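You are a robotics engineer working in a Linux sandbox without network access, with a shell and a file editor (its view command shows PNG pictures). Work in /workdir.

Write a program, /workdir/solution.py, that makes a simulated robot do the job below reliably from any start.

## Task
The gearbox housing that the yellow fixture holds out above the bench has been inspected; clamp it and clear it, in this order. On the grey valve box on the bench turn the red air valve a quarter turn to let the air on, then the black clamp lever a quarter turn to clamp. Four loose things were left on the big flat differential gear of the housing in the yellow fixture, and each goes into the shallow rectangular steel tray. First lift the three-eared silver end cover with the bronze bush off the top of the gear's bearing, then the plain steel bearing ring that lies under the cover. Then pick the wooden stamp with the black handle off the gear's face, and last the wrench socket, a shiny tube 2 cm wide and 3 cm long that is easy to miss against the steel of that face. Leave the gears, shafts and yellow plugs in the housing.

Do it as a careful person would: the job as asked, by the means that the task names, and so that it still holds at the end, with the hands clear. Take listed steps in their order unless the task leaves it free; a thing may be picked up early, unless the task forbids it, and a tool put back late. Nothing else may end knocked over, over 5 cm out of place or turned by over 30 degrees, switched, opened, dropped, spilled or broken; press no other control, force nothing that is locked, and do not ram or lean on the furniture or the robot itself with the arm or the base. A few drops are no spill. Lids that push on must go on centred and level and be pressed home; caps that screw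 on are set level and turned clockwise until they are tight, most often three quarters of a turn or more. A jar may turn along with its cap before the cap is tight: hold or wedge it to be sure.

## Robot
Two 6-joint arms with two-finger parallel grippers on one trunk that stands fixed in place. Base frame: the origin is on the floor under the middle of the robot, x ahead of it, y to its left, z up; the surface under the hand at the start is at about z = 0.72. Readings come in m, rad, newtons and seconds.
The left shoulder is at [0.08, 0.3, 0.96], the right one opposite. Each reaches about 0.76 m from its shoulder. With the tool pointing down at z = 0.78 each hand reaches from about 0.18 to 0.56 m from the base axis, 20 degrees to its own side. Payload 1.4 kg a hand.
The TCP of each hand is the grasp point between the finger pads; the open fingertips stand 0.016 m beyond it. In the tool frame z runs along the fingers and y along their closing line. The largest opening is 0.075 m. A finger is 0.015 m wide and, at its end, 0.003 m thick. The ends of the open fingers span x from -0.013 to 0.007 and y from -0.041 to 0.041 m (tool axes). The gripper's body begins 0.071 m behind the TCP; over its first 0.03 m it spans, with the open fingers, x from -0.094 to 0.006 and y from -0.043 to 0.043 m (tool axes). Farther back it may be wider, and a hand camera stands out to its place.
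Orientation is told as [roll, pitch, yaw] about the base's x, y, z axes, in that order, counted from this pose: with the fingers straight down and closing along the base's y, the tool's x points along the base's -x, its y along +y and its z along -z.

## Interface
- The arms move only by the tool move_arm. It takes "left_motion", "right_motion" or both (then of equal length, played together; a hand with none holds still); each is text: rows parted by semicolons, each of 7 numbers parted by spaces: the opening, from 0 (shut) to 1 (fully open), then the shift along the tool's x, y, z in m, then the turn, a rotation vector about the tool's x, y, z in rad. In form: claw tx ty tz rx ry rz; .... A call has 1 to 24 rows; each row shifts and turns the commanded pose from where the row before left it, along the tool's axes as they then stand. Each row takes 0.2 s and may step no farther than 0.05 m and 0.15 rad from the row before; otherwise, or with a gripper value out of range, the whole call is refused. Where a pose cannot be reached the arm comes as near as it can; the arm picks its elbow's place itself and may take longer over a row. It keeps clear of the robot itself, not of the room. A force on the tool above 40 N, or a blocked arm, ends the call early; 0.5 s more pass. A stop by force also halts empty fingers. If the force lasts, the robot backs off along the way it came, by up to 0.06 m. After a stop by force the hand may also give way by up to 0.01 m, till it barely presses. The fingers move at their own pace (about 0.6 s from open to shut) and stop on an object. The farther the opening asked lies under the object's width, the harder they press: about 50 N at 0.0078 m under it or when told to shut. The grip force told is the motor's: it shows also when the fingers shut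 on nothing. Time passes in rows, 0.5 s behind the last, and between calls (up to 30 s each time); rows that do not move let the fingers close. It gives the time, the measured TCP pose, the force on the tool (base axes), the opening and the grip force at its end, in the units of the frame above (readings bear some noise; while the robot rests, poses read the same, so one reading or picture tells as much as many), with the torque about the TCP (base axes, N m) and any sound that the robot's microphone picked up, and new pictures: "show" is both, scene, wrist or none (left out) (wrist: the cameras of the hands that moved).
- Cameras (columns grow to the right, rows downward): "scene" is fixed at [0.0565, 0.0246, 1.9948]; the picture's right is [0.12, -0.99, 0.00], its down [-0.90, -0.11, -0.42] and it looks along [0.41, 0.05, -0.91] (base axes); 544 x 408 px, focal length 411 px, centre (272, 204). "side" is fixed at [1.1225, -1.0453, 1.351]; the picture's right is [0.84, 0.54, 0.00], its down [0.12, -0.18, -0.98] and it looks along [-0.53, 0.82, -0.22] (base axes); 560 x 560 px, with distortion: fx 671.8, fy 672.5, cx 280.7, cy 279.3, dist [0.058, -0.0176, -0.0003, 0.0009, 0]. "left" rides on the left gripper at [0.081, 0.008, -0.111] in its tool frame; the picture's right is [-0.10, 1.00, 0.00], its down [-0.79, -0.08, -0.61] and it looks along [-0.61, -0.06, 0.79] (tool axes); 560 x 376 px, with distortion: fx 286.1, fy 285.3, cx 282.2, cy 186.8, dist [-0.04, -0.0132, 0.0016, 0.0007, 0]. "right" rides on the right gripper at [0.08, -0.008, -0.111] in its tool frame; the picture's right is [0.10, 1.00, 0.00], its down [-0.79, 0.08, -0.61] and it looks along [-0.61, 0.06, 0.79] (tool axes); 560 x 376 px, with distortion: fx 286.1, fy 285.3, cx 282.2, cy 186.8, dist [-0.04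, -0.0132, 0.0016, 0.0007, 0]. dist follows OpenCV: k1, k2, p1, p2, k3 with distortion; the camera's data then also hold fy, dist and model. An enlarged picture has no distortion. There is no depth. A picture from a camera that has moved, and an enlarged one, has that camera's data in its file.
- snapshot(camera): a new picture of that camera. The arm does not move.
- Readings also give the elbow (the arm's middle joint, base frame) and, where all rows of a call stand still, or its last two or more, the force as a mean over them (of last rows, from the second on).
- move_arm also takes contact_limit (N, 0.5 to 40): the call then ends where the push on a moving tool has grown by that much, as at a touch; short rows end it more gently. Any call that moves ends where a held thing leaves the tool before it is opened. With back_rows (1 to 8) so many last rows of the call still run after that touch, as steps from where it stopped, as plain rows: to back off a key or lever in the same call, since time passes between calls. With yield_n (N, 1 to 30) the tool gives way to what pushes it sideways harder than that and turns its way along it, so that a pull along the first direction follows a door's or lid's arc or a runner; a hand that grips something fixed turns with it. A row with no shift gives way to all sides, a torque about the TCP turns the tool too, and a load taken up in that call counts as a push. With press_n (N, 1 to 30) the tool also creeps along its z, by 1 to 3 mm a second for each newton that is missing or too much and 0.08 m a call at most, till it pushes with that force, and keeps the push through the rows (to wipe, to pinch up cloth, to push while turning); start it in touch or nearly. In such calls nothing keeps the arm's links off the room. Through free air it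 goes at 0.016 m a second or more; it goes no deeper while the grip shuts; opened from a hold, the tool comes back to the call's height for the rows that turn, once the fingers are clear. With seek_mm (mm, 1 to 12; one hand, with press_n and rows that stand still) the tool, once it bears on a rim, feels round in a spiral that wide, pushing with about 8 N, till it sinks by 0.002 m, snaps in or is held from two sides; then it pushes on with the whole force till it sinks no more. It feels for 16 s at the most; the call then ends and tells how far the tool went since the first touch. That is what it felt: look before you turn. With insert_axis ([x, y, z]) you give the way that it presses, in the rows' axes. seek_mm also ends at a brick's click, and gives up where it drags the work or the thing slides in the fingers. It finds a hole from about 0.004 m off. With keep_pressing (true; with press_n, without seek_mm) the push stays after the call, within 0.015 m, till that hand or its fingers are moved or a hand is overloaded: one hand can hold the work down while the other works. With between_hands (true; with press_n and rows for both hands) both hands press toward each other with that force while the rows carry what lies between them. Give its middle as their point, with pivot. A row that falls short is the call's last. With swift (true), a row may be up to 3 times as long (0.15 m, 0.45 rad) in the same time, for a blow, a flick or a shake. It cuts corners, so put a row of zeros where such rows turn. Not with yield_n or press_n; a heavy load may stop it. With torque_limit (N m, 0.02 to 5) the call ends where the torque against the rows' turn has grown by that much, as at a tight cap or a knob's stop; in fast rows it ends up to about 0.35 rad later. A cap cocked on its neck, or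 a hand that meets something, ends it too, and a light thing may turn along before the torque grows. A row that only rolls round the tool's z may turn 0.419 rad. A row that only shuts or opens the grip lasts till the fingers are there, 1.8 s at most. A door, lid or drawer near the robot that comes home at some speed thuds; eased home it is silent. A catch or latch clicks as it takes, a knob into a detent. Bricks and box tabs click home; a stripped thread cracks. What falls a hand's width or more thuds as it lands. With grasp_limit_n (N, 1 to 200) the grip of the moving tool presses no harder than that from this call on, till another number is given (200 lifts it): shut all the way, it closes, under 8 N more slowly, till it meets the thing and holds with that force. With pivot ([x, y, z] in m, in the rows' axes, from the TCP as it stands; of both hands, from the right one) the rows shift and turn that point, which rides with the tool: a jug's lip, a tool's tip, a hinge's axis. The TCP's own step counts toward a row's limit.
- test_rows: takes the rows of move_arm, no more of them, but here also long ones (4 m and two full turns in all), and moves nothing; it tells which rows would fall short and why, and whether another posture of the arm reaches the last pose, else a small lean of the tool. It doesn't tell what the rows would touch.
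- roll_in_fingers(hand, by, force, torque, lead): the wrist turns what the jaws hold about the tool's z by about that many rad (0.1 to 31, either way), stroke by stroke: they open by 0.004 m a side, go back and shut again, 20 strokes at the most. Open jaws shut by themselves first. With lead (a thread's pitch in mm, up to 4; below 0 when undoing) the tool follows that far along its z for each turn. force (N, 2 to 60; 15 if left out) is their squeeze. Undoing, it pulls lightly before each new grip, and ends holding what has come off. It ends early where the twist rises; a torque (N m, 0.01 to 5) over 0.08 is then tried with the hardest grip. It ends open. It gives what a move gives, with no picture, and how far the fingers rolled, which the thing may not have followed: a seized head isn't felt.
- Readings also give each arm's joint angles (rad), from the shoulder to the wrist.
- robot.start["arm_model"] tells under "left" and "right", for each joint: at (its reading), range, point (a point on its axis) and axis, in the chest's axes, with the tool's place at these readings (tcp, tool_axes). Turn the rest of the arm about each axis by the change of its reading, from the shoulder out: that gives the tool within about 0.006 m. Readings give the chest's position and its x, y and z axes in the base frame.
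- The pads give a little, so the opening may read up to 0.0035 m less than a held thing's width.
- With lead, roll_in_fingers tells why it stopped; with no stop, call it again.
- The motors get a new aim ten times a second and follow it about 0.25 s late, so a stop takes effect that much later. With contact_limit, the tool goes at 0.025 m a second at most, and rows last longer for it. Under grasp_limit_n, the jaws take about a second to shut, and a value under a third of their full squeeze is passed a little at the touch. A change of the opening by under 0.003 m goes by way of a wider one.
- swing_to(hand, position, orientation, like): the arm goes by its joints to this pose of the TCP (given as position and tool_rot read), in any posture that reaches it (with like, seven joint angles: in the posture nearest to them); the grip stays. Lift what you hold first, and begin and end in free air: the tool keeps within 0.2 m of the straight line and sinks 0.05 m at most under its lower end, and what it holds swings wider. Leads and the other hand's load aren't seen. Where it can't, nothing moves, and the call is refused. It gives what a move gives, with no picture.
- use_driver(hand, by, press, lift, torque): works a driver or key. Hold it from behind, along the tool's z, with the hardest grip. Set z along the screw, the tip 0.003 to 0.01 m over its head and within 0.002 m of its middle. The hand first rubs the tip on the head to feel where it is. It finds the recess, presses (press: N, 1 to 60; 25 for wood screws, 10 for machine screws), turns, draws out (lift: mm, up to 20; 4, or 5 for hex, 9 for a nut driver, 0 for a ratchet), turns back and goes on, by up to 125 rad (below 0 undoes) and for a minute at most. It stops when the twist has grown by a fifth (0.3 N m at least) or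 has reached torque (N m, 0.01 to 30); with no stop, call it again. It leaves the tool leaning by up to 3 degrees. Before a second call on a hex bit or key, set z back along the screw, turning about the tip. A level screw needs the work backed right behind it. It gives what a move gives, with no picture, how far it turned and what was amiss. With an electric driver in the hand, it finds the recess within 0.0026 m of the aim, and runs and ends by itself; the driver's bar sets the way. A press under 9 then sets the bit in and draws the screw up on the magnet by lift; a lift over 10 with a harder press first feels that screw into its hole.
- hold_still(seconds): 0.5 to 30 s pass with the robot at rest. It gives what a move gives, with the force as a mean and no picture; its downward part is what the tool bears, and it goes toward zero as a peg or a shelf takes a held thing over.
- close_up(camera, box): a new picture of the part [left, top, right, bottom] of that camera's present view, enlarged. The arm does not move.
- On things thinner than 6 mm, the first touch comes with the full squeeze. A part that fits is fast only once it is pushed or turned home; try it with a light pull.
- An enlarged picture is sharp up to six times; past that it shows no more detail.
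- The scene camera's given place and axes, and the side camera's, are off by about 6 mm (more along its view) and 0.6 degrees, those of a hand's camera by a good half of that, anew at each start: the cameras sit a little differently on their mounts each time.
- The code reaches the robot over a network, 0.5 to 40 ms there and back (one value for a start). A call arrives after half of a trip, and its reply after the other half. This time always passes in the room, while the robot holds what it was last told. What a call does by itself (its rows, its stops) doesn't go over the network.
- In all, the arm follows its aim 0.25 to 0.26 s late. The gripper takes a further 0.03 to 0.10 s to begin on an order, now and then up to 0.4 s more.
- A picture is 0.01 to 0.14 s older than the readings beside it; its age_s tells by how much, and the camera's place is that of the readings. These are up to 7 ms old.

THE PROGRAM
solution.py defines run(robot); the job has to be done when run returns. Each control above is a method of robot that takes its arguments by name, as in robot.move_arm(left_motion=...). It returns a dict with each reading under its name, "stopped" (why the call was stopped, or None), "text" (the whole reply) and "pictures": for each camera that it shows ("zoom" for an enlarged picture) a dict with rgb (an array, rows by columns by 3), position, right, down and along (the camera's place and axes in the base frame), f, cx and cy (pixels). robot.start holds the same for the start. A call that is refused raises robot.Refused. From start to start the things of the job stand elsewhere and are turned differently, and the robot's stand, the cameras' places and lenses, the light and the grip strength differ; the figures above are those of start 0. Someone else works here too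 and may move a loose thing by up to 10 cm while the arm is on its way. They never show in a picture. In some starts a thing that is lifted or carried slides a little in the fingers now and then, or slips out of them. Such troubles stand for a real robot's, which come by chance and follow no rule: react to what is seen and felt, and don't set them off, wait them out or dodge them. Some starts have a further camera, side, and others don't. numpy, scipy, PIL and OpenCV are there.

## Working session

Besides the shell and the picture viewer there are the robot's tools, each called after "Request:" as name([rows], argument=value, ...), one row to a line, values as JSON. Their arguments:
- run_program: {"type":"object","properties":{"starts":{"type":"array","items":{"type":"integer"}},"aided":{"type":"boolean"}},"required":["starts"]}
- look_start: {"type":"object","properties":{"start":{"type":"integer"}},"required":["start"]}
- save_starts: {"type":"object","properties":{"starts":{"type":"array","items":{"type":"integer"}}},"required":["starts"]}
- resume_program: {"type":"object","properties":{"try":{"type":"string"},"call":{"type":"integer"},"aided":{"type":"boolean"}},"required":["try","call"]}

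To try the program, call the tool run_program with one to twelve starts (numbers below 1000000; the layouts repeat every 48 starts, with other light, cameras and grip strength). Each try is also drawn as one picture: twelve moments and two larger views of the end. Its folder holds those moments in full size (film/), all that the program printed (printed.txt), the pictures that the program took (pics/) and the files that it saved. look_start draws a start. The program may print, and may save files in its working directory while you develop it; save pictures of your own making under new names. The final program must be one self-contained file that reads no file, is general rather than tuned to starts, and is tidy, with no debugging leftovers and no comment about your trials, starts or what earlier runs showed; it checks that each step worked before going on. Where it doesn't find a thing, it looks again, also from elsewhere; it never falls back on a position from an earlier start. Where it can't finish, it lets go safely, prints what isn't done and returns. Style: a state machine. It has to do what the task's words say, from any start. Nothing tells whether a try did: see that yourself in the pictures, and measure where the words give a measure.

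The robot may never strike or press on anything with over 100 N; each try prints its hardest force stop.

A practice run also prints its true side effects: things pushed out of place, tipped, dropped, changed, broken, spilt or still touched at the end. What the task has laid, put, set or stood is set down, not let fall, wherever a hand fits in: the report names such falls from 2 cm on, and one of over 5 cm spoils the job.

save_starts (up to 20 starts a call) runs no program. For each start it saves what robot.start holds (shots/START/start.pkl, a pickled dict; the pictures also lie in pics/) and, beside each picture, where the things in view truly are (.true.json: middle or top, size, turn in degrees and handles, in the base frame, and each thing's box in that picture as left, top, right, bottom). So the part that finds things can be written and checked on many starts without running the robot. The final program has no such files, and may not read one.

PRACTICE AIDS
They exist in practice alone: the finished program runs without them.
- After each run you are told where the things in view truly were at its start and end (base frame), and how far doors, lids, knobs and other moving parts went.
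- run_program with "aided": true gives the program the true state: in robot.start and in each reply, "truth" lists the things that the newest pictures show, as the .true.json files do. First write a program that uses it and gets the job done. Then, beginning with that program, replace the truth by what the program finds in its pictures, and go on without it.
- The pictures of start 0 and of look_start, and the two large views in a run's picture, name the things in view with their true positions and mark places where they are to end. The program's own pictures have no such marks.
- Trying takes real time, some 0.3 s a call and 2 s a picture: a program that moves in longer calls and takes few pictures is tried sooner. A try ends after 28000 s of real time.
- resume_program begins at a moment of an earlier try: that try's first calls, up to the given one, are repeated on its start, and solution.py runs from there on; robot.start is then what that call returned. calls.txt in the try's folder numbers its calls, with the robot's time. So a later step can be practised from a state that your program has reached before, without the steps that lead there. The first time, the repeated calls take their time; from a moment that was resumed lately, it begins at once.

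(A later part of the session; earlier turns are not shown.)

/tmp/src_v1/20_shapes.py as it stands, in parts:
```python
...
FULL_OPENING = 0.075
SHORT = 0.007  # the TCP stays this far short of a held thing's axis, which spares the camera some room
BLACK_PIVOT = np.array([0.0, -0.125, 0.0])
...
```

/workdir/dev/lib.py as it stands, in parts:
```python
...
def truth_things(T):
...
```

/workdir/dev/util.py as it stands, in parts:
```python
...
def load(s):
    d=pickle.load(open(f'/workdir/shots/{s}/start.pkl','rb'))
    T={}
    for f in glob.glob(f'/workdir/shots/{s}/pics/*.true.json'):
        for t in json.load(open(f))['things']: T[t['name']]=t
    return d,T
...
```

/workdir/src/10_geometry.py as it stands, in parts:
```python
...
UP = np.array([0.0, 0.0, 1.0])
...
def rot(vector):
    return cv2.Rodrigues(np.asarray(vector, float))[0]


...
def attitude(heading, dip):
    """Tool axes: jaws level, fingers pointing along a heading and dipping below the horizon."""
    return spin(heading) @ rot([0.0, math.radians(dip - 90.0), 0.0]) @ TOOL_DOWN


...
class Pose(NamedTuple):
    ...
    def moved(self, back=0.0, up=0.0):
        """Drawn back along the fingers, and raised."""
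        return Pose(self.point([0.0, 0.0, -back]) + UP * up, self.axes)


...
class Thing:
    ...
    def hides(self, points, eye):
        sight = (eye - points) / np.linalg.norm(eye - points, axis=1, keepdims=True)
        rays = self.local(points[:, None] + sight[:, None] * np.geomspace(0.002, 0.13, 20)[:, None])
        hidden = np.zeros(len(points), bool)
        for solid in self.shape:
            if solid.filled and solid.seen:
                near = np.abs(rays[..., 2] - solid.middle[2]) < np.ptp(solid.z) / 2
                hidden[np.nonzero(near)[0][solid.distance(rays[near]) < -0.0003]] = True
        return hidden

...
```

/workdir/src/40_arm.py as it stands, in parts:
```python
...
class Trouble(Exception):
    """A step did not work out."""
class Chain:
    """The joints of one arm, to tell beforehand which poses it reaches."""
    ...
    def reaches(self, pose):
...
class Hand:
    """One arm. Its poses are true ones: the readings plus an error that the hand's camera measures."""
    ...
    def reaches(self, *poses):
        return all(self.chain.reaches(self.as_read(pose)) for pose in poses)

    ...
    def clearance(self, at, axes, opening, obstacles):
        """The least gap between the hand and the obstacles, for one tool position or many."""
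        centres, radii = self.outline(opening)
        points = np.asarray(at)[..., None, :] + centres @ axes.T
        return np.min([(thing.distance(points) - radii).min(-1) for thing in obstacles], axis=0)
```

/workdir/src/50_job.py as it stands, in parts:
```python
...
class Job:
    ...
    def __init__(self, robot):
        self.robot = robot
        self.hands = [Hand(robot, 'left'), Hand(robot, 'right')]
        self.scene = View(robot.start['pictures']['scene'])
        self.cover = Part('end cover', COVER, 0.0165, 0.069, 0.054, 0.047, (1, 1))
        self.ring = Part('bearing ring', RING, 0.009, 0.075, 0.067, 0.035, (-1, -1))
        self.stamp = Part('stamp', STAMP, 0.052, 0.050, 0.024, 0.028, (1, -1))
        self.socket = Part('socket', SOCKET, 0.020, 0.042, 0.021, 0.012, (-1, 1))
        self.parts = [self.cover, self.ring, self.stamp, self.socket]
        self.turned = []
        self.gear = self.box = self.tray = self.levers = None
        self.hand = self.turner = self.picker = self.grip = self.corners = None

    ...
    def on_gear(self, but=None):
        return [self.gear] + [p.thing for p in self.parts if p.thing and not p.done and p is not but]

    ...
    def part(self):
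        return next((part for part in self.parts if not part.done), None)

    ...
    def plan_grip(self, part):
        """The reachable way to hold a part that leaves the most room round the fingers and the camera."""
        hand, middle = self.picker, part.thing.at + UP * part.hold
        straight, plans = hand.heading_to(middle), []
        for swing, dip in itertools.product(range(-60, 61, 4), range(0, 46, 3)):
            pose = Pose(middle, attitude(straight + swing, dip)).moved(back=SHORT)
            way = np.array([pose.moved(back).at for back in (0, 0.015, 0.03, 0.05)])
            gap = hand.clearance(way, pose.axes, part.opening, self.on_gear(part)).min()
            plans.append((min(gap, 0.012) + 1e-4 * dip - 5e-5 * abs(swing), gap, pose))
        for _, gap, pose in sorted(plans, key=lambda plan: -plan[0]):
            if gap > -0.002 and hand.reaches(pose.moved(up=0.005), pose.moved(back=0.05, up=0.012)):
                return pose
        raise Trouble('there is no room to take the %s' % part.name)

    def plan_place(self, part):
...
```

```bash
cd /workdir; cat runs/018_start15/log.txt | cut -c1-220 | tail -60; cat dev/g1.py; cat dev/sh.py; cat dev/lib.py; ls runs/018_start15
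```

```text
[ 92.7]   seek inspection stamp [13] at [604.9 262.4] yaw -60 moved [-0. -0.] e 0.57 t 0.39
[ 92.7]   register gear 14 (0.03, 11) e 0.36 offset [-2.2 10.2 -9.3] change [-2.2 10.2 -9.3] twist [1.5 4.2 1.7]
[ 92.7] STATE approach end cover real 98
[ 92.7]   plan_grip [ 669.8  301.4 1234.6] heading -20 dip 9 gap 7.8 local 
[104.0]   move [ 586.3  332.  1268.7] dip 9 miss [4.8 0.8 0.9] lag [ 4.4  0.5 -2.1] w 69.2 elbow 1.014
[104.0]   register gear 15 (0.012, 4) e 0.45 offset [  5.8   6.2 -14.5] change [ 8.  -4.1 -5.2] twist [ 3.1  3.5 -0. ]
[104.0]   seek bearing end cover [16] at [674.1 300. ] yaw 0 moved [-2.2  1. ] e 0.32 t 0.64
[107.1]   move [ 621.3  319.4 1250.4] dip 9 miss [-1.  -1.6 -0.9] lag [ 3.3 -1.2 -3. ] w 69.2 elbow 0.925
[107.1]   register gear 17 (0.008, 2.5) e 0.30 offset [  3.3  11.3 -15.5] change [-2.5  5.1 -1. ] twist [ 3.2  4.3 -0.8]
[107.1]   seek bearing end cover [18] at [675.2 301.9] yaw 0 moved [1.  1.8] e 0.28 t 0.54
[110.4]   move [ 642.7  313.7 1242. ] dip 9 miss [ 0.6  0.1 -0. ] lag [ 4.  -1.1 -3.1] w 69.2 elbow 0.857
[110.4]   register gear 19 (0.004, 1) e 0.29 offset [  1.5  10.3 -16.8] change [-1.8 -1.  -1.4] twist [ 3.9  4.5 -1.1]
[110.4]   seek bearing end cover [20] at [673.8 302.4] yaw 0 moved [-1.4  0.5] e 0.31 t 0.14
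[110.4] STATE take end cover real 117
[113.3]   move [ 650.6  310.9 1238.4] dip 9 miss [-1.5 -0.4 -1. ] lag [ 2.5 -1.5 -4. ] w 69.2 elbow 0.801
[114.7]   move [ 667.3  304.8 1234.6] dip 9 miss [-0.7  0.4 -1.5] lag [ 1.9 -1.  -5.5] w 69.2 elbow 0.698
[116.0]   jaws 0.0 0.0497 F [-2.5  0.8  0.3]
[117.7]   move [ 665.2  305.5 1263.4] dip 7 miss [-4.3  1.3 24.4] lag [-3.4  0.4 19.2] w 49.6 elbow 0.473
[119.2]   move [ 665.2  305.5 1263.4] dip 7 miss [-2.3 -0.   7.7] lag [-5.7  0.4 26.9] w 49.5 elbow 0.422
[120.4]   move [ 665.2  305.5 1263.4] dip 7 miss [-1.5 -0.  -0.6] lag [-7.2  0.3 26.3] w 49.5 elbow 0.382
[123.1]   move [ 444.1  300.8 1270. ] dip 30 miss [  9.    0.3 -17.4] lag [1.8 0.7 9. ] w 49.5 elbow 0.693
[123.1] STATE carry end cover real 129
[126.0]   move [414.1 300.7 950. ] dip 58 miss [ 1.6 -1.  -6.9] lag [ 3.4 -0.3  2.1] w 49.5 elbow 2.012
[126.0]     TRUTH bearing end cover [405. 301. 941.] -77.0 [0.892, 0.99]
[126.0]   seek steel drip tray [] at [365.3  36.5] yaw 16 moved [0.1 0.1] e 0.61 t 0.00
[129.0]   move [350.6  50.1 870. ] dip 62 miss [ 1.3 -7.1  6.6] lag [ 4.7 -7.4  8.7] w 49.5 elbow 2.053
[129.0]     TRUTH bearing end cover [347.  73. 850.] -121.0 [0.798, 0.902]
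[129.0]   register tray 21 (0.035, 10) e 0.52 offset [-6.2 14.1 -1.8] change [-6.2 14.1 -1.8] twist [-1.1  4.1  1.5]
[129.0] STATE lay_down end cover real 138
[129.0]   plan_place [388.1   2.9 744.6] heading 2 dip 36 gap 8.8 local [ 12.5 -38.6  24.6]
[134.3]   move [388.1   2.9 824.6] dip 36 miss [ 1.5 -0.6  3.1] lag [ 6.2 -7.8 11.6] w 49.5 elbow 2.082
[134.3]     TRUTH bearing end cover [397.   2. 805.] -71.0 [0.771, 0.839]
[134.3]   register tray 22 (0.012, 4) e 0.71 offset [-10.1  18.2  -3.7] change [-3.9  4.1 -1.9] twist [-2.   2.3  3.8]
[137.2]   move [388.1   2.9 804.6] dip 36 miss [-0.1  0.8 -2.8] lag [ 6.1 -6.9  8.6] w 49.5 elbow 2.061
[138.4]   move [388.1   2.9 794. ] dip 36 miss [-0.5  2.2 -1.6] lag [ 5.6 -4.8  7.1] w 49.5 elbow 2.061
[139.9]   move [388.1   2.9 766. ] dip 36 miss [-1.  -0.  -1.5] lag [ 4.7 -4.8  5.6] w 49.5 elbow 2.073
[141.4]   move [388.1   2.9 744.6] dip 36 miss [-1.2 -0.1 -6.7] lag [-1.2 -0.1 -6.7] w 49.7 elbow 2.068
[142.8]   jaws 0.9200000000000002 0.0687 F [-1.8  2.   3.4]
[144.7]   move [380.    2.6 785.5] dip 36 miss [-2.1  0.2  4.1] lag [-2.1  0.2  4.1] w 68.7 elbow 2.077
[147.7]   move [350.6  50.1 870. ] dip 62 miss [ 2.1 -0.2 -3.5] lag [-0.1 -0.1  0.6] w 68.7 elbow 2.0
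[147.7]     TRUTH bearing end cover [406.  -4. 734.] -66.0 [0.724, 0.744]
[147.7]   register tray 23 (0.012, 3) e 0.66 offset [-6.7 14.1 -2.7] change [ 3.4 -4.1  1. ] twist [-0.9  4.   1.5]
[147.7]   seek bearing end cover [24] at [397.9  -1.2] yaw 22 moved [ 4.1 -4.4] e 0.48 t 0.83
[147.7] STATE view_gear bearing ring real 156
[154.0]   move [ 444.1  300.8 1270. ] dip 30 miss [-0.  -0.4 -2.5] lag [-0.2 -0.4 -1.9] w 74.8 elbow 0.744
[154.0]   seek bearing outer ring [25] at [674.3 302. ] yaw 0 moved [0.2 0.7] e 0.51 t 0.00
[154.0]   seek inspection stamp [26] at [605.  262.5] yaw -60 moved [-69.1 -38.8] e 0.57 t 0.39
[154.0]   seek inspection stamp [27] at [605.  262.5] yaw -60 moved [ 0. -0.] e 0.57 t 0.39
[154.0]   register gear 28 (0.008, 2) e 0.30 offset [  2.5  13.7 -13.4] change [1.  3.4 3.5] twist [2.3 3.5 1.2]
[154.0]   seek socket [29, 30] at [609.6 345.7] yaw 0 moved [0.5 5.4] e 0.18 t 0.00
[154.0] STATE approach bearing ring real 165
[154.0]   plan_grip [ 669.3  306.8 1210.4] heading -44 dip 3 gap 0.7 local 
[166.1]   move [ 604.4  369.  1235.1] dip 3 miss [2.5 2.  2. ] lag [2.2 1.5 0.2] w 74.8 elbow 0.962
[166.1]   register gear 31 (0.012, 4) e 0.23 offset [  8.2   5.7 -11. ] change [ 5.8 -8.   2.3] twist [ 1.8  3.  -1. ]
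[166.1]   seek bearing outer ring [32] at [674.  303.5] yaw 0 moved [-0.4  1.6] e 0.62 t 0.00
[169.1]   move [ 632.9  342.9 1221. ] dip 3 miss [ 2.9 -0.8 -2.7] lag [ 5.2  0.8 -2.6] w 74.8 elbow 0.92
[169.1]   register gear 33 (0.008, 2.5) e 0.18 offset [  8.1   5.4 -17.7] change [-0.1 -0.3 -6.7] twist [ 0.6  4.3 -1.2]
[169.1]   seek bearing outer ring [34] at [680.8 299.2] yaw 0 moved [ 6.8 -4.3] e 0.11 t 0.00
[169.1] TROUBLE the bearing ring is not where it was
[169.1] END real 179
from lib import *
import sys
class R: pass
for s,side in ((15,'left'),(0,'left'),(19,'right')):
    d,T=load(s); print(s, d['arm_model'][side]['range'])
    th=truth_things(T); h=Hand.__new__(Hand); h.outward=1 if side=='left' else -1; h.chain=Chain(d,side)
    for name,hold,op,obs in (('cover',0.0165,0.069,('gear','ring','stamp','socket')),('ring',0.011,0.075,('gear','stamp','socket')),('stamp',0.052,0.05,('gear','socket')),('socket',0.02,0.042,('gear',))):
        if s==0 and name!='ring': continue
        m=th[name].at+UP*hold; st=bearing(m-h.chain.shoulder); row=[]
        for sw in range(-60,61,6):
            out=[]
            for lim in (0.3,0.42):
                h.chain.low[2]=lim
                ok=[dip for dip in range(-6,46,1) if h.chain.reaches(Pose(m,attitude(st+sw,dip)).moved(back=SHORT))]
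                out.append(max(ok) if ok else None)
            if out[0] is None: continue
            p=Pose(m,attitude(st+sw,out[0]-1)).moved(back=SHORT)
            g=[1000*h.clearance(np.array([p.moved(b).at for b in (0,.015,.03,.05)]),p.axes,op,[th[o]]).min() for o in obs]
            row.append('%d:%s/%s %s%.0f'%(st+sw,out[0],out[1],obs[int(np.argmin(g))][:2],min(g)))
        print(' ',name,' | '.join(row))
import sys,cv2,glob,numpy as np
from util import sheet
run=sys.argv[1]; ns=[int(a) for a in sys.argv[2].split(',')]; cols=int(sys.argv[3]) if len(sys.argv)>3 else 3; sc=float(sys.argv[4]) if len(sys.argv)>4 else 0.55
d=glob.glob(f'/workdir/runs/{run}')[0]
ims=[cv2.resize(cv2.imread(glob.glob(f'{d}/**/d{n:03d}.jpg',recursive=True)[0]),None,fx=sc,fy=sc,interpolation=cv2.INTER_AREA) for n in ns]
sheet(ims,cols,'/tmp/v/a.png',rgb=False)
import glob as _g
for _f in sorted(_g.glob('/workdir/src/*.py')): exec(compile(open(_f).read(),_f,'exec'))
from util import load,loadpic,sheet
import glob,time,pickle,json
np.set_printoptions(suppress=True,linewidth=200,precision=4)
def draw(view,pairs,s=1,flip=False,col=(255,0,0),im=None,txt=None):
    if im is None: im=cv2.resize(view.rgb,None,fx=s,fy=s,interpolation=cv2.INTER_CUBIC) if s!=1 else view.rgb.copy()
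    if pairs is not None and len(pairs):
      for u,v in np.rint((view.pixels(pairs[:,0])+0.5)*s-0.5).astype(int):
        if 0<=u<im.shape[1] and 0<=v<im.shape[0]: im[v,u]=col; im[v,max(u-1,0)]=col
    if flip: im=im[::-1,::-1].copy()
    if txt: cv2.putText(im,txt,(4,16),0,0.5,(255,255,0),1,cv2.LINE_AA)
    return im
def truth_things(T):
    g=np.array(T['bearing outer ring']['centre']); yaw=T['bearing outer ring']['yaw']+90
    gear=Thing(GEAR+HOUSING,[g[0],g[1],FACE_Z],yaw)
    foot=lambda n:[*T[n]['centre'][:2],T[n]['foot_top_z'][0]]
    return dict(gear=gear,ring=Thing(RING,foot('bearing outer ring')),cover=Thing(COVER,foot('bearing end cover')),
      stamp=Thing(STAMP,foot('inspection stamp'),T['inspection stamp']['yaw']),socket=Thing(SOCKET,foot('socket')),
      tray=Thing(TRAY,foot('steel drip tray'),T['steel drip tray']['yaw']),box=Thing(VALVE_BOX,T['red air valve']['pivot'],yaw),
      red=Thing(lever('red'),T['red air valve']['pivot'],yaw-90),black=Thing(lever('black'),T['black clamp lever']['pivot'],yaw))

def show(view,things,s=1,flip=False,txt=None,others=()):
    return draw(view,Sketch(view,things,others,0,3000).pairs,s,flip,txt=txt)
calls.txt
d001.jpg
d002.jpg
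d003.jpg
d004.jpg
d005.jpg
d006.jpg
d007.jpg
d008.jpg
d009.jpg
d010.jpg
d011.jpg
d012.jpg
d013.jpg
d014.jpg
d015.jpg
d016.jpg
d017.jpg
d018.jpg
d019.jpg
d020.jpg
d021.jpg
d022.jpg
d023.jpg
d024.jpg
d025.jpg
d026.jpg
d027.jpg
d028.jpg
d029.jpg
d030.jpg
d031.jpg
d032.jpg
d033.jpg
d034.jpg
film
film.png
log.txt
moves.txt
pics
printed.txt
solution.py
```

View /workdir/start0/pics/000_side.png

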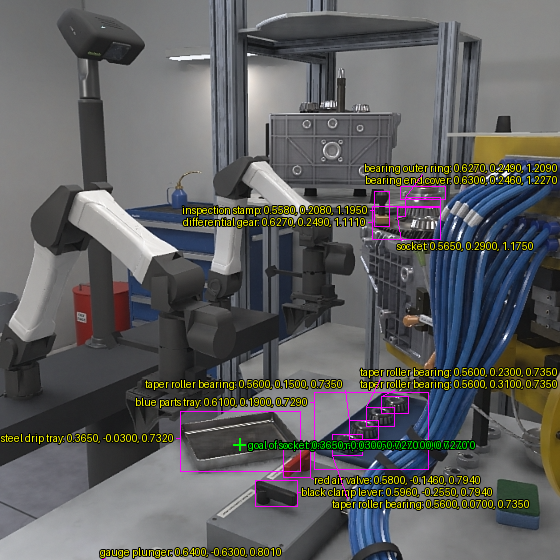

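```bash
cd /workdir/dev; python sh.py 018_start15 15,19,28,31,33,34 2 0.6
```

```text
(no output)
```

View /tmp/v/a.png

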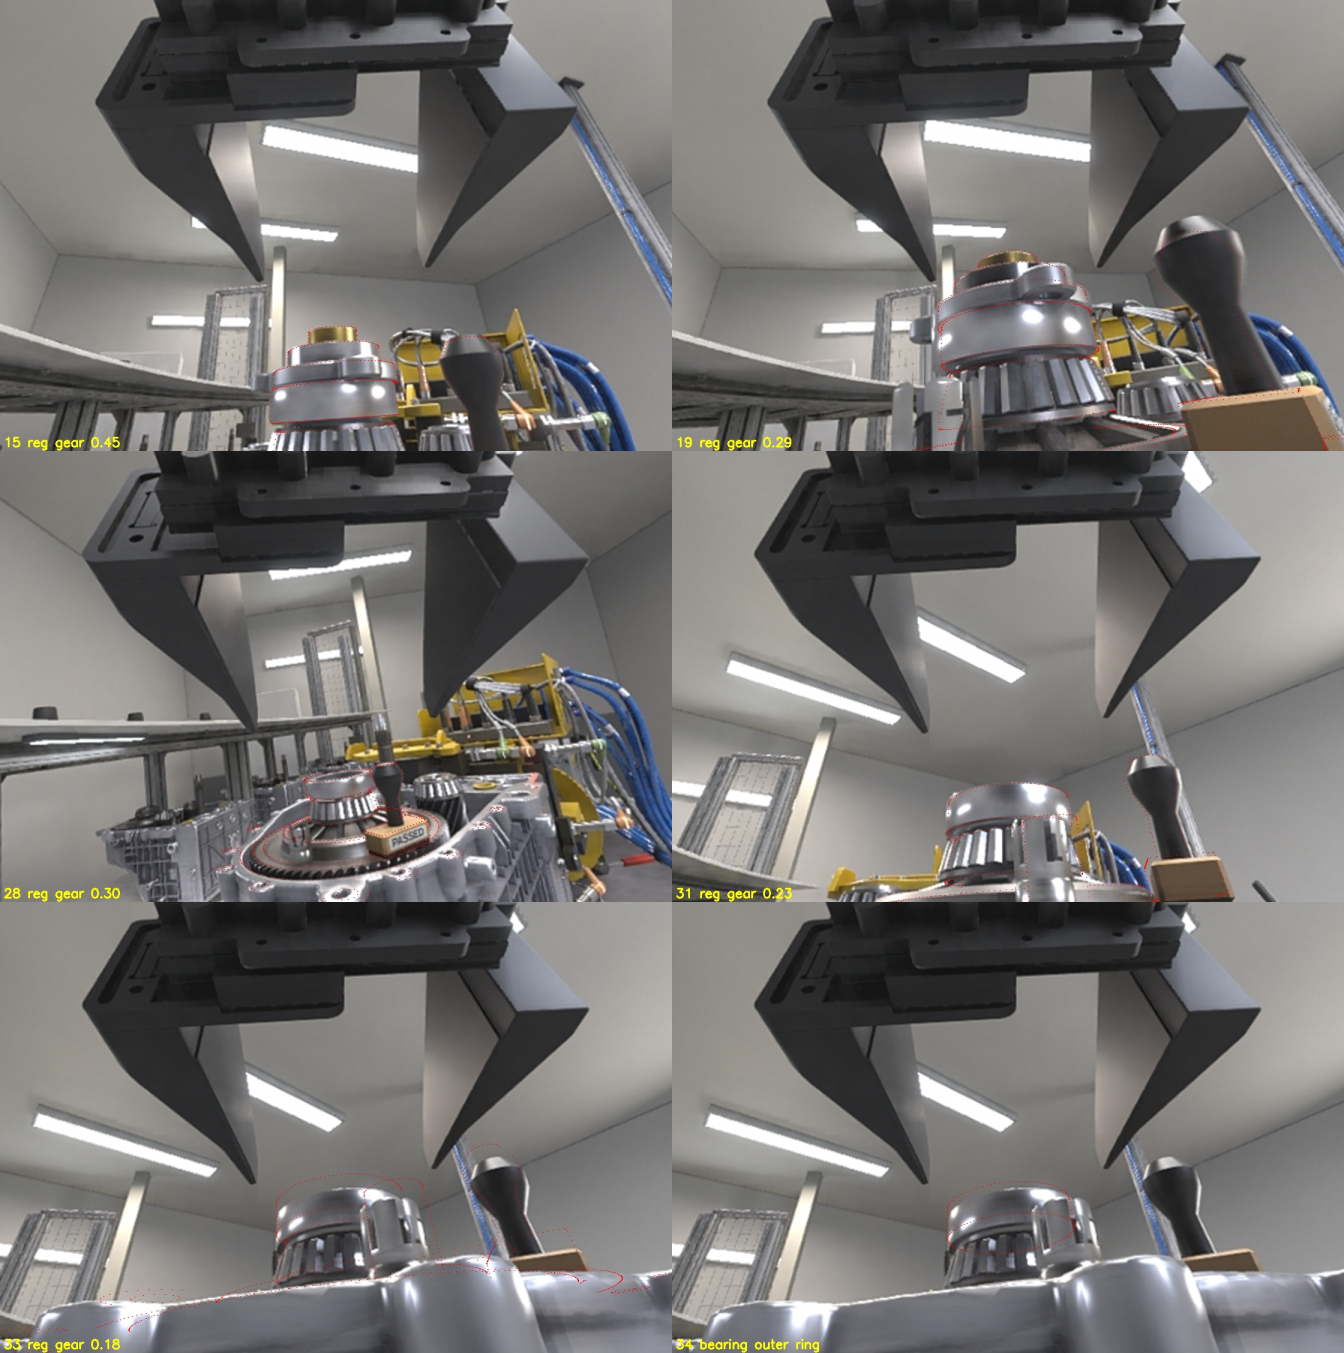

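```bash
cd /workdir/dev; cat > g2.py <<'E'
from lib import *
import sys
# stand positions
rows=[]
for s in range(48):
    d,T=load(s); g=T['bearing outer ring']['centre']; rows.append((s,g[0],g[1]))
rows.sort(key=lambda r:-r[1]); print([(s,round(x,3),round(y,3)) for s,x,y in rows])
for s,side in ((15,'left'),):
    d,T=load(s)
    th=truth_things(T); h=Hand.__new__(Hand); h.outward=1 if side=='left' else -1; h.chain=Chain(d,side)
    h.offset=np.array([0.003,0.010,-0.015]); h.twist=rot(np.radians([3,4,0]))
    for short in (0.007,0.011):
      for hold in (0.009,0.013):
        m=th['ring'].at+UP*hold; row=[]
        for hd in range(-48,-10,3):
            h.chain.low[2]=0.36
            ok=[dip for dip in range(-6,46,1) if h.reaches(Pose(m,attitude(hd,dip)).moved(back=short))]
            if not ok: continue
            p=Pose(m,attitude(hd,max(ok))).moved(back=short)
            g=[1000*h.clearance(np.array([p.moved(b).at for b in (0,.015,.03,.05)]),p.axes,.075,[th[o]]).min() for o in ('gear','stamp','socket')]
            row.append('%d/%d g%.0f st%.0f so%.0f'%(hd,max(ok),*g))
        print(short,hold,' | '.join(row))
E
python g2.py
```

```text
[(2, 0.677, 0.249), (4, 0.677, 0.299), (14, 0.677, 0.249), (15, 0.677, 0.299), (16, 0.677, 0.299), (20, 0.677, 0.299), (21, 0.677, 0.249), (22, 0.677, 0.249), (25, 0.677, 0.249), (31, 0.677, 0.249), (33, 0.677, 0.249), (42, 0.677, 0.249), (45, 0.677, 0.299), (19, 0.654, -0.303), (0, 0.627, 0.249), (1, 0.627, 0.249), (3, 0.627, 0.249), (5, 0.627, 0.249), (6, 0.627, 0.249), (7, 0.627, 0.349), (9, 0.627, 0.299), (10, 0.627, 0.249), (11, 0.627, 0.299), (12, 0.627, 0.249), (13, 0.627, 0.299), (17, 0.627, 0.249), (18, 0.627, 0.249), (23, 0.627, 0.249), (24, 0.627, 0.249), (26, 0.627, 0.249), (27, 0.627, 0.249), (29, 0.627, 0.249), (30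, 0.627, 0.299), (32, 0.627, 0.249), (34, 0.627, 0.299), (35, 0.627, 0.349), (38, 0.627, 0.249), (40, 0.627, 0.249), (41, 0.627, 0.249), (43, 0.627, 0.249), (44, 0.627, 0.249), (46, 0.627, 0.299), (47, 0.627, 0.249), (8, 0.577, 0.249), (28, 0.577, 0.249), (36, 0.577, 0.249), (37, 0.577, 0.249), (39, 0.577, 0.249)]
0.007 0.009 -48/4 g2 st20 so21 | -45/6 g4 st18 so23 | -42/7 g1 st15 so25 | -39/9 g-2 st11 so27 | -36/10 g-4 st8 so29 | -33/11 g-4 st6 so30 | -30/12 g-2 st3 so31 | -27/13 g1 st-2 so33 | -24/14 g6 st-3 so34 | -21/15 g10 st-2 so35 | -18/16 g10 st-2 so35 | -15/16 g5 st-3 so34 | -12/17 g1 st-4 so34
0.007 0.013 -48/3 g0 st19 so23 | -45/5 g3 st17 so26 | -42/7 g1 st14 so29 | -39/8 g-3 st11 so30 | -36/9 g-5 st8 so31 | -33/11 g-4 st5 so34 | -30/12 g-2 st3 so35 | -27/13 g1 st-1 so37 | -24/14 g6 st-4 so38 | -21/14 g11 st-4 so38 | -18/15 g12 st-5 so38 | -15/15 g6 st-5 so37 | -12/16 g2 st-5 so36
0.011 0.009 -48/4 g6 st21 so21 | -45/6 g8 st19 so24 | -42/8 g5 st16 so27 | -39/9 g1 st13 so28 | -36/10 g-0 st10 so29 | -33/12 g1 st6 so32 | -30/13 g2 st3 so34 | -27/14 g6 st1 so35 | -24/15 g10 st-2 so37 | -21/15 g10 st-2 so36 | -18/16 g10 st-3 so35 | -15/17 g9 st-4 so35 | -12/17 g3 st-5 so34
0.011 0.013 -48/4 g6 st21 so25 | -45/5 g7 st18 so27 | -42/7 g4 st16 so29 | -39/8 g1 st13 so31 | -36/10 g-0 st9 so33 | -33/11 g-0 st6 so35 | -30/12 g2 st3 so36 | -27/13 g5 st0 so38 | -24/14 g10 st-1 so39 | -21/15 g13 st-5 so39 | -18/15 g13 st-5 so38 | -15/16 g9 st-4 so38 | -12/16 g4 st-4 so36
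```

```bash
cd /workdir; python - <<'E'
import re
def sub(f,a,b):
    s=open(f).read(); assert s.count(a)==1,(f,a,s.count(a)); open(f,'w').write(s.replace(a,b))
sub('src/10_geometry.py',"if solid.filled and solid.seen:","if solid.filled:")
sub('src/20_shapes.py',"SHORT = 0.007 ","SHORT = 0.009 ")
sub('src/50_job.py',"""        for swing, dip in itertools.product(range(-60, 61, 4), range(0, 46, 3)):
            pose = Pose(middle, attitude(straight + swing, dip)).moved(back=SHORT)
            way = np.array([pose.moved(back).at for back in (0, 0.015, 0.03, 0.05)])
            gap = hand.clearance(way, pose.axes, part.opening, self.on_gear(part)).min()
            plans.append((min(gap, 0.012) + 1e-4 * dip - 5e-5 * abs(swing), gap, pose))
        for _, gap, pose in sorted(plans, key=lambda plan: -plan[0]):
            if gap > -0.002 and hand.reaches(pose.moved(up=0.005), pose.moved(back=0.05, up=0.012)):
                return pose
        raise Trouble('there is no room to take the %s' % part.name)
""","""        for swing in range(-60, 61, 3):
            for dip in range(4, 46, 2):
                pose = Pose(middle, attitude(straight + swing, dip)).moved(back=SHORT)
                if not hand.reaches(pose.moved(up=0.004), pose.moved(back=0.05, up=0.010)):
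                    break
                way = np.array([pose.moved(back).at for back in (0, 0.015, 0.03, 0.05)])
                gap = min(hand.clearance(way, pose.axes, part.opening, [thing]).min() + 0.002 * (thing is not self.gear)
                          for thing in self.on_gear(part))
                if gap > -0.003:
                    plans.append((min(gap, 0.010) + 1e-4 * dip + 9e-4 * min(dip, 12) - 5e-5 * abs(swing), pose))
        if not plans:
            raise Trouble('there is no room to take the %s' % part.name)
        return max(plans, key=lambda plan: plan[0])[1]
""")
sub('src/50_job.py',"RING, 0.009,","RING, 0.010,")
E
./mk.sh
```

```text
1035 solution.py
```

Request:
run_program(starts=[15,0], aided=true)

```text
start 15: the program ran to its end; ended at 80 s after 61 calls; force stops 0; side effects: none; picture: runs/019_start15/film.png
truly, at the start (base frame, m): red air valve middle [0.63, -0.096, 0.794], turned to 0.0 degrees (shut 0.0, open 90.0); black clamp lever middle [0.646, -0.205, 0.794], turned to 90.0 degrees (shut 0.0, open 90.0); bearing end cover middle [0.68, 0.296, 1.227], turned -90.0 degrees; steel drip tray middle [0.373, 0.033, 0.732], turned 17.0 degrees; bearing outer ring middle [0.677, 0.299, 1.209], turned -90.0 degrees; inspection stamp middle [0.608, 0.258, 1.195], turned -59.0 degrees; socket middle [0.615, 0.34, 1.175], turned -90.0 degrees; taper roller bearing middle [0.61, 0.28, 0.735], turned -60.0 degrees; taper roller bearing middle [0.61, 0.36, 0.735], turned -90.0 degrees; taper roller bearing middle [0.61, 0.2, 0.735], turned -30.0 degrees; blue parts tray middle [0.66, 0.24, 0.729], turned -90.0 degrees; taper roller bearing middle [0.61, 0.12, 0.735], turned 0.0 degrees; bolts drawer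 middle [0.436, -0.52, 0.597], slid to 0.0 (shut 0.0, open 0.36); differential gear middle [0.677, 0.299, 1.111], turned -39.0 degrees; gauge power key middle [0.678, -0.58, 0.855], slid to -0.0 (shut 0.0, open 0.002); plugs drawer middle [0.436, -0.02, 0.597], slid to 0.0 (shut 0.0, open 0.36)
truly, at the end (base frame, m): red air valve middle [0.646, -0.08, 0.794], turned to 90.0 degrees (shut 0.0, open 90.0); black clamp lever middle [0.63, -0.221, 0.794], turned to -0.0 degrees (shut 0.0, open 90.0); bearing end cover middle [0.68, 0.296, 1.227], turned -90.0 degrees; steel drip tray middle [0.373, 0.033, 0.732], turned 17.0 degrees; bearing outer ring middle [0.677, 0.299, 1.209], turned -90.0 degrees; inspection stamp middle [0.608, 0.259, 1.195], turned -59.0 degrees; socket middle [0.615, 0.34, 1.175], turned -90.0 degrees; taper roller bearing middle [0.61, 0.28, 0.735], turned -60.0 degrees; taper roller bearing middle [0.61, 0.36, 0.735], turned -90.0 degrees; taper roller bearing middle [0.61, 0.2, 0.735], turned -30.0 degrees; blue parts tray middle [0.66, 0.24, 0.729], turned -90.0 degrees; taper roller bearing middle [0.61, 0.12, 0.735], turned 0.0 degrees; gauge plunger middle [0.69, -0.58, 0.801], slid to -0.0 (shut 0.0, open 0.037); differential gear middle [0.677, 0.299, 1.111], turned -39.0 degrees; plugs drawer middle [0.436, -0.02, 0.597], slid to 0.0 (shut 0.0, open 0.36); gauge lifting lever middle [0.695, -0.624, 0.858], turned to -0.0 degrees (shut 0.0, open 60.0)
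truly, parts that move: red air valve turns from 0 (shut) to 90 (open) degrees: 0 at the start, 0 to 90 on the way, 90 at the end; black clamp lever turns from 0 (shut) to 90 (open) degrees: 90 at the start, -0 to 90 on the way, -0 at the end; bolts drawer slides from 0 (shut) to 360 (open) mm: 0 at the start, 0 to 0 on the way, 0 at the end; gauge power key slides from 0 (shut) to 2 (open) mm: -0 at the start, -0 to -0 on the way, -0 at the end; plugs drawer slides from 0 (shut) to 360 (open) mm: 0 at the start, 0 to 0 on the way, 0 at the end; gauge plunger slides from 0 (shut) to 37 (open) mm: -0 at the start, -0 to -0 on the way, -0 at the end; gauge lifting lever turns from 0 (shut) to 60 (open) degrees: -0 at the start, -0 to -0 on the way, -0 at the end
[ 79.5]   STOP stopped in row 3 (right hand): the arm was blocked (hand on something outside); the commanded pose is now the measured one
[ 79.5] TROUBLE the right arm stopped in row 3 (right hand): the arm was blocked (hand on something outside); the commanded pose is now the measured one
[ 79.5] END real 98

start 0: the program ran to its end; ended at 178 s after 126 calls; force stops 0; side effects: bearing cup is still touched; picture: runs/019_start0/film.png
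truly, at the start (base frame, m): red air valve middle [0.58, -0.146, 0.794], turned to 0.0 degrees (shut 0.0, open 90.0); black clamp lever middle [0.596, -0.255, 0.794], turned to 90.0 degrees (shut 0.0, open 90.0); bearing end cover middle [0.63, 0.246, 1.227], turned -90.0 degrees; steel drip tray middle [0.365, -0.03, 0.732], turned -38.0 degrees; bearing outer ring middle [0.627, 0.249, 1.209], turned -90.0 degrees; inspection stamp middle [0.558, 0.208, 1.195], turned -59.0 degrees; socket middle [0.565, 0.29, 1.175], turned -90.0 degrees; taper roller bearing middle [0.56, 0.31, 0.735], turned -90.0 degrees; taper roller bearing middle [0.56, 0.23, 0.735], turned -60.0 degrees; taper roller bearing middle [0.56, 0.15, 0.735], turned -30.0 degrees; blue parts tray middle [0.61, 0.19, 0.729], turned -90.0 degrees; plugs drawer middle [0.386, -0.07, 0.597], slid to 0.0 (shut 0.0, open 0.36); taper roller bearing middle [0.56, 0.07, 0.735], turned 0.0 degrees; bolts drawer middle [0.386, -0.57, 0.597], slid to 0.0 (shut 0.0, open 0.36); differential gear middle [0.627, 0.249, 1.111], turned -39.0 degrees; gauge plunger middle [0.64, -0.63, 0.801], slid to -0.0 (shut 0.0, open 0.037)
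truly, at the end (base frame, m): red air valve middle [0.596, -0.13, 0.794], turned to 90.0 degrees (shut 0.0, open 90.0); black clamp lever middle [0.58, -0.271, 0.794], turned to -0.0 degrees (shut 0.0, open 90.0); bearing end cover middle [0.354, -0.072, 0.734], turned -125.0 degrees; steel drip tray middle [0.365, -0.03, 0.732], turned -38.0 degrees; bearing outer ring middle [0.491, 0.24, 1.297], turned -95.0 degrees; inspection stamp middle [0.558, 0.209, 1.195], turned -59.0 degrees; socket middle [0.565, 0.29, 1.175], turned -90.0 degrees; differential gear middle [0.627, 0.249, 1.111], turned -39.0 degrees; short-pinion output shaft middle [0.682, 0.135, 1.082], turned -22.0 degrees; yellow dust plug middle [0.743, 0.053, 1.151], turned -66.0 degrees; wide-gear output shaft middle [0.758, 0.261, 1.079], turned -5.0 degrees; gearbox housing middle [0.706, 0.218, 1.061], turned -39.0 degrees; input shaft middle [0.786, 0.173, 1.125], turned 12.0 degrees; yellow dust plug middle [0.857, 0.227, 1.151], turned -66.0 degrees; bolts drawer middle [0.386, -0.57, 0.597], slid to 0.0 (shut 0.0, open 0.36); gauge lifting lever middle [0.645, -0.674, 0.858], turned to -0.0 degrees (shut 0.0, open 60.0)
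truly, parts that move: red air valve turns from 0 (shut) to 90 (open) degrees: 0 at the start, 0 to 90 on the way, 90 at the end; black clamp lever turns from 0 (shut) to 90 (open) degrees: 90 at the start, -0 to 90 on the way, -0 at the end; plugs drawer slides from 0 (shut) to 360 (open) mm: 0 at the start, 0 to 0 on the way, 0 at the end; bolts drawer slides from 0 (shut) to 360 (open) mm: 0 at the start, 0 to 0 on the way, 0 at the end; gauge plunger slides from 0 (shut) to 37 (open) mm: -0 at the start, -0 to -0 on the way, -0 at the end; gauge lifting lever turns from 0 (shut) to 60 (open) degrees: -0 at the start, -0 to -0 on the way, -0 at the end; bronze bush slides from 0 (shut) to 11 (open) mm: 0 at the start, 0 to 0 on the way, 0 at the end; yellow clamp jaw slides from -3 (shut) to 40 (open) mm: 0.7 at the start, 0.7 to 0.7 on the way, 0.7 at the end
[172.2]   STOP rm can: row 5 (row 5: joint 3 at its end (1 is at the shoulder); short by 0.028 m and 0.052 rad)
[173.1]   STOP rm can: row 1 (row 1: joint 3 at its end (1 is at the shoulder); short by 0.01 m and 0.017 rad)
[173.9]   STOP rm can: row 1 (row 1: joint 3 at its end (1 is at the shoulder); short by 0.01 m and 0.017 rad)
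[174.7]   STOP rm can: row 1 (row 1: joint 3 at its end (1 is at the shoulder); short by 0.009 m and 0.017 rad)
[175.4]   STOP rm can: row 1 (row 1: joint 3 at its end (1 is at the shoulder); short by 0.009 m and 0.017 rad)
[176.2]   STOP rm can: row 1 (row 1: joint 3 at its end (1 is at the shoulder); short by 0.008 m and 0.017 rad)
[176.9]   STOP rm can: row 1 (row 1: joint 3 at its end (1 is at the shoulder); short by 0.008 m and 0.017 rad)
[177.6]   STOP rm can: row 1 (row 1: joint 3 at its end (1 is at the shoulder); short by 0.01 m and 0.017 rad)
[177.6] TROUBLE the way is beyond the reach of the left arm
[177.6] END real 208
```

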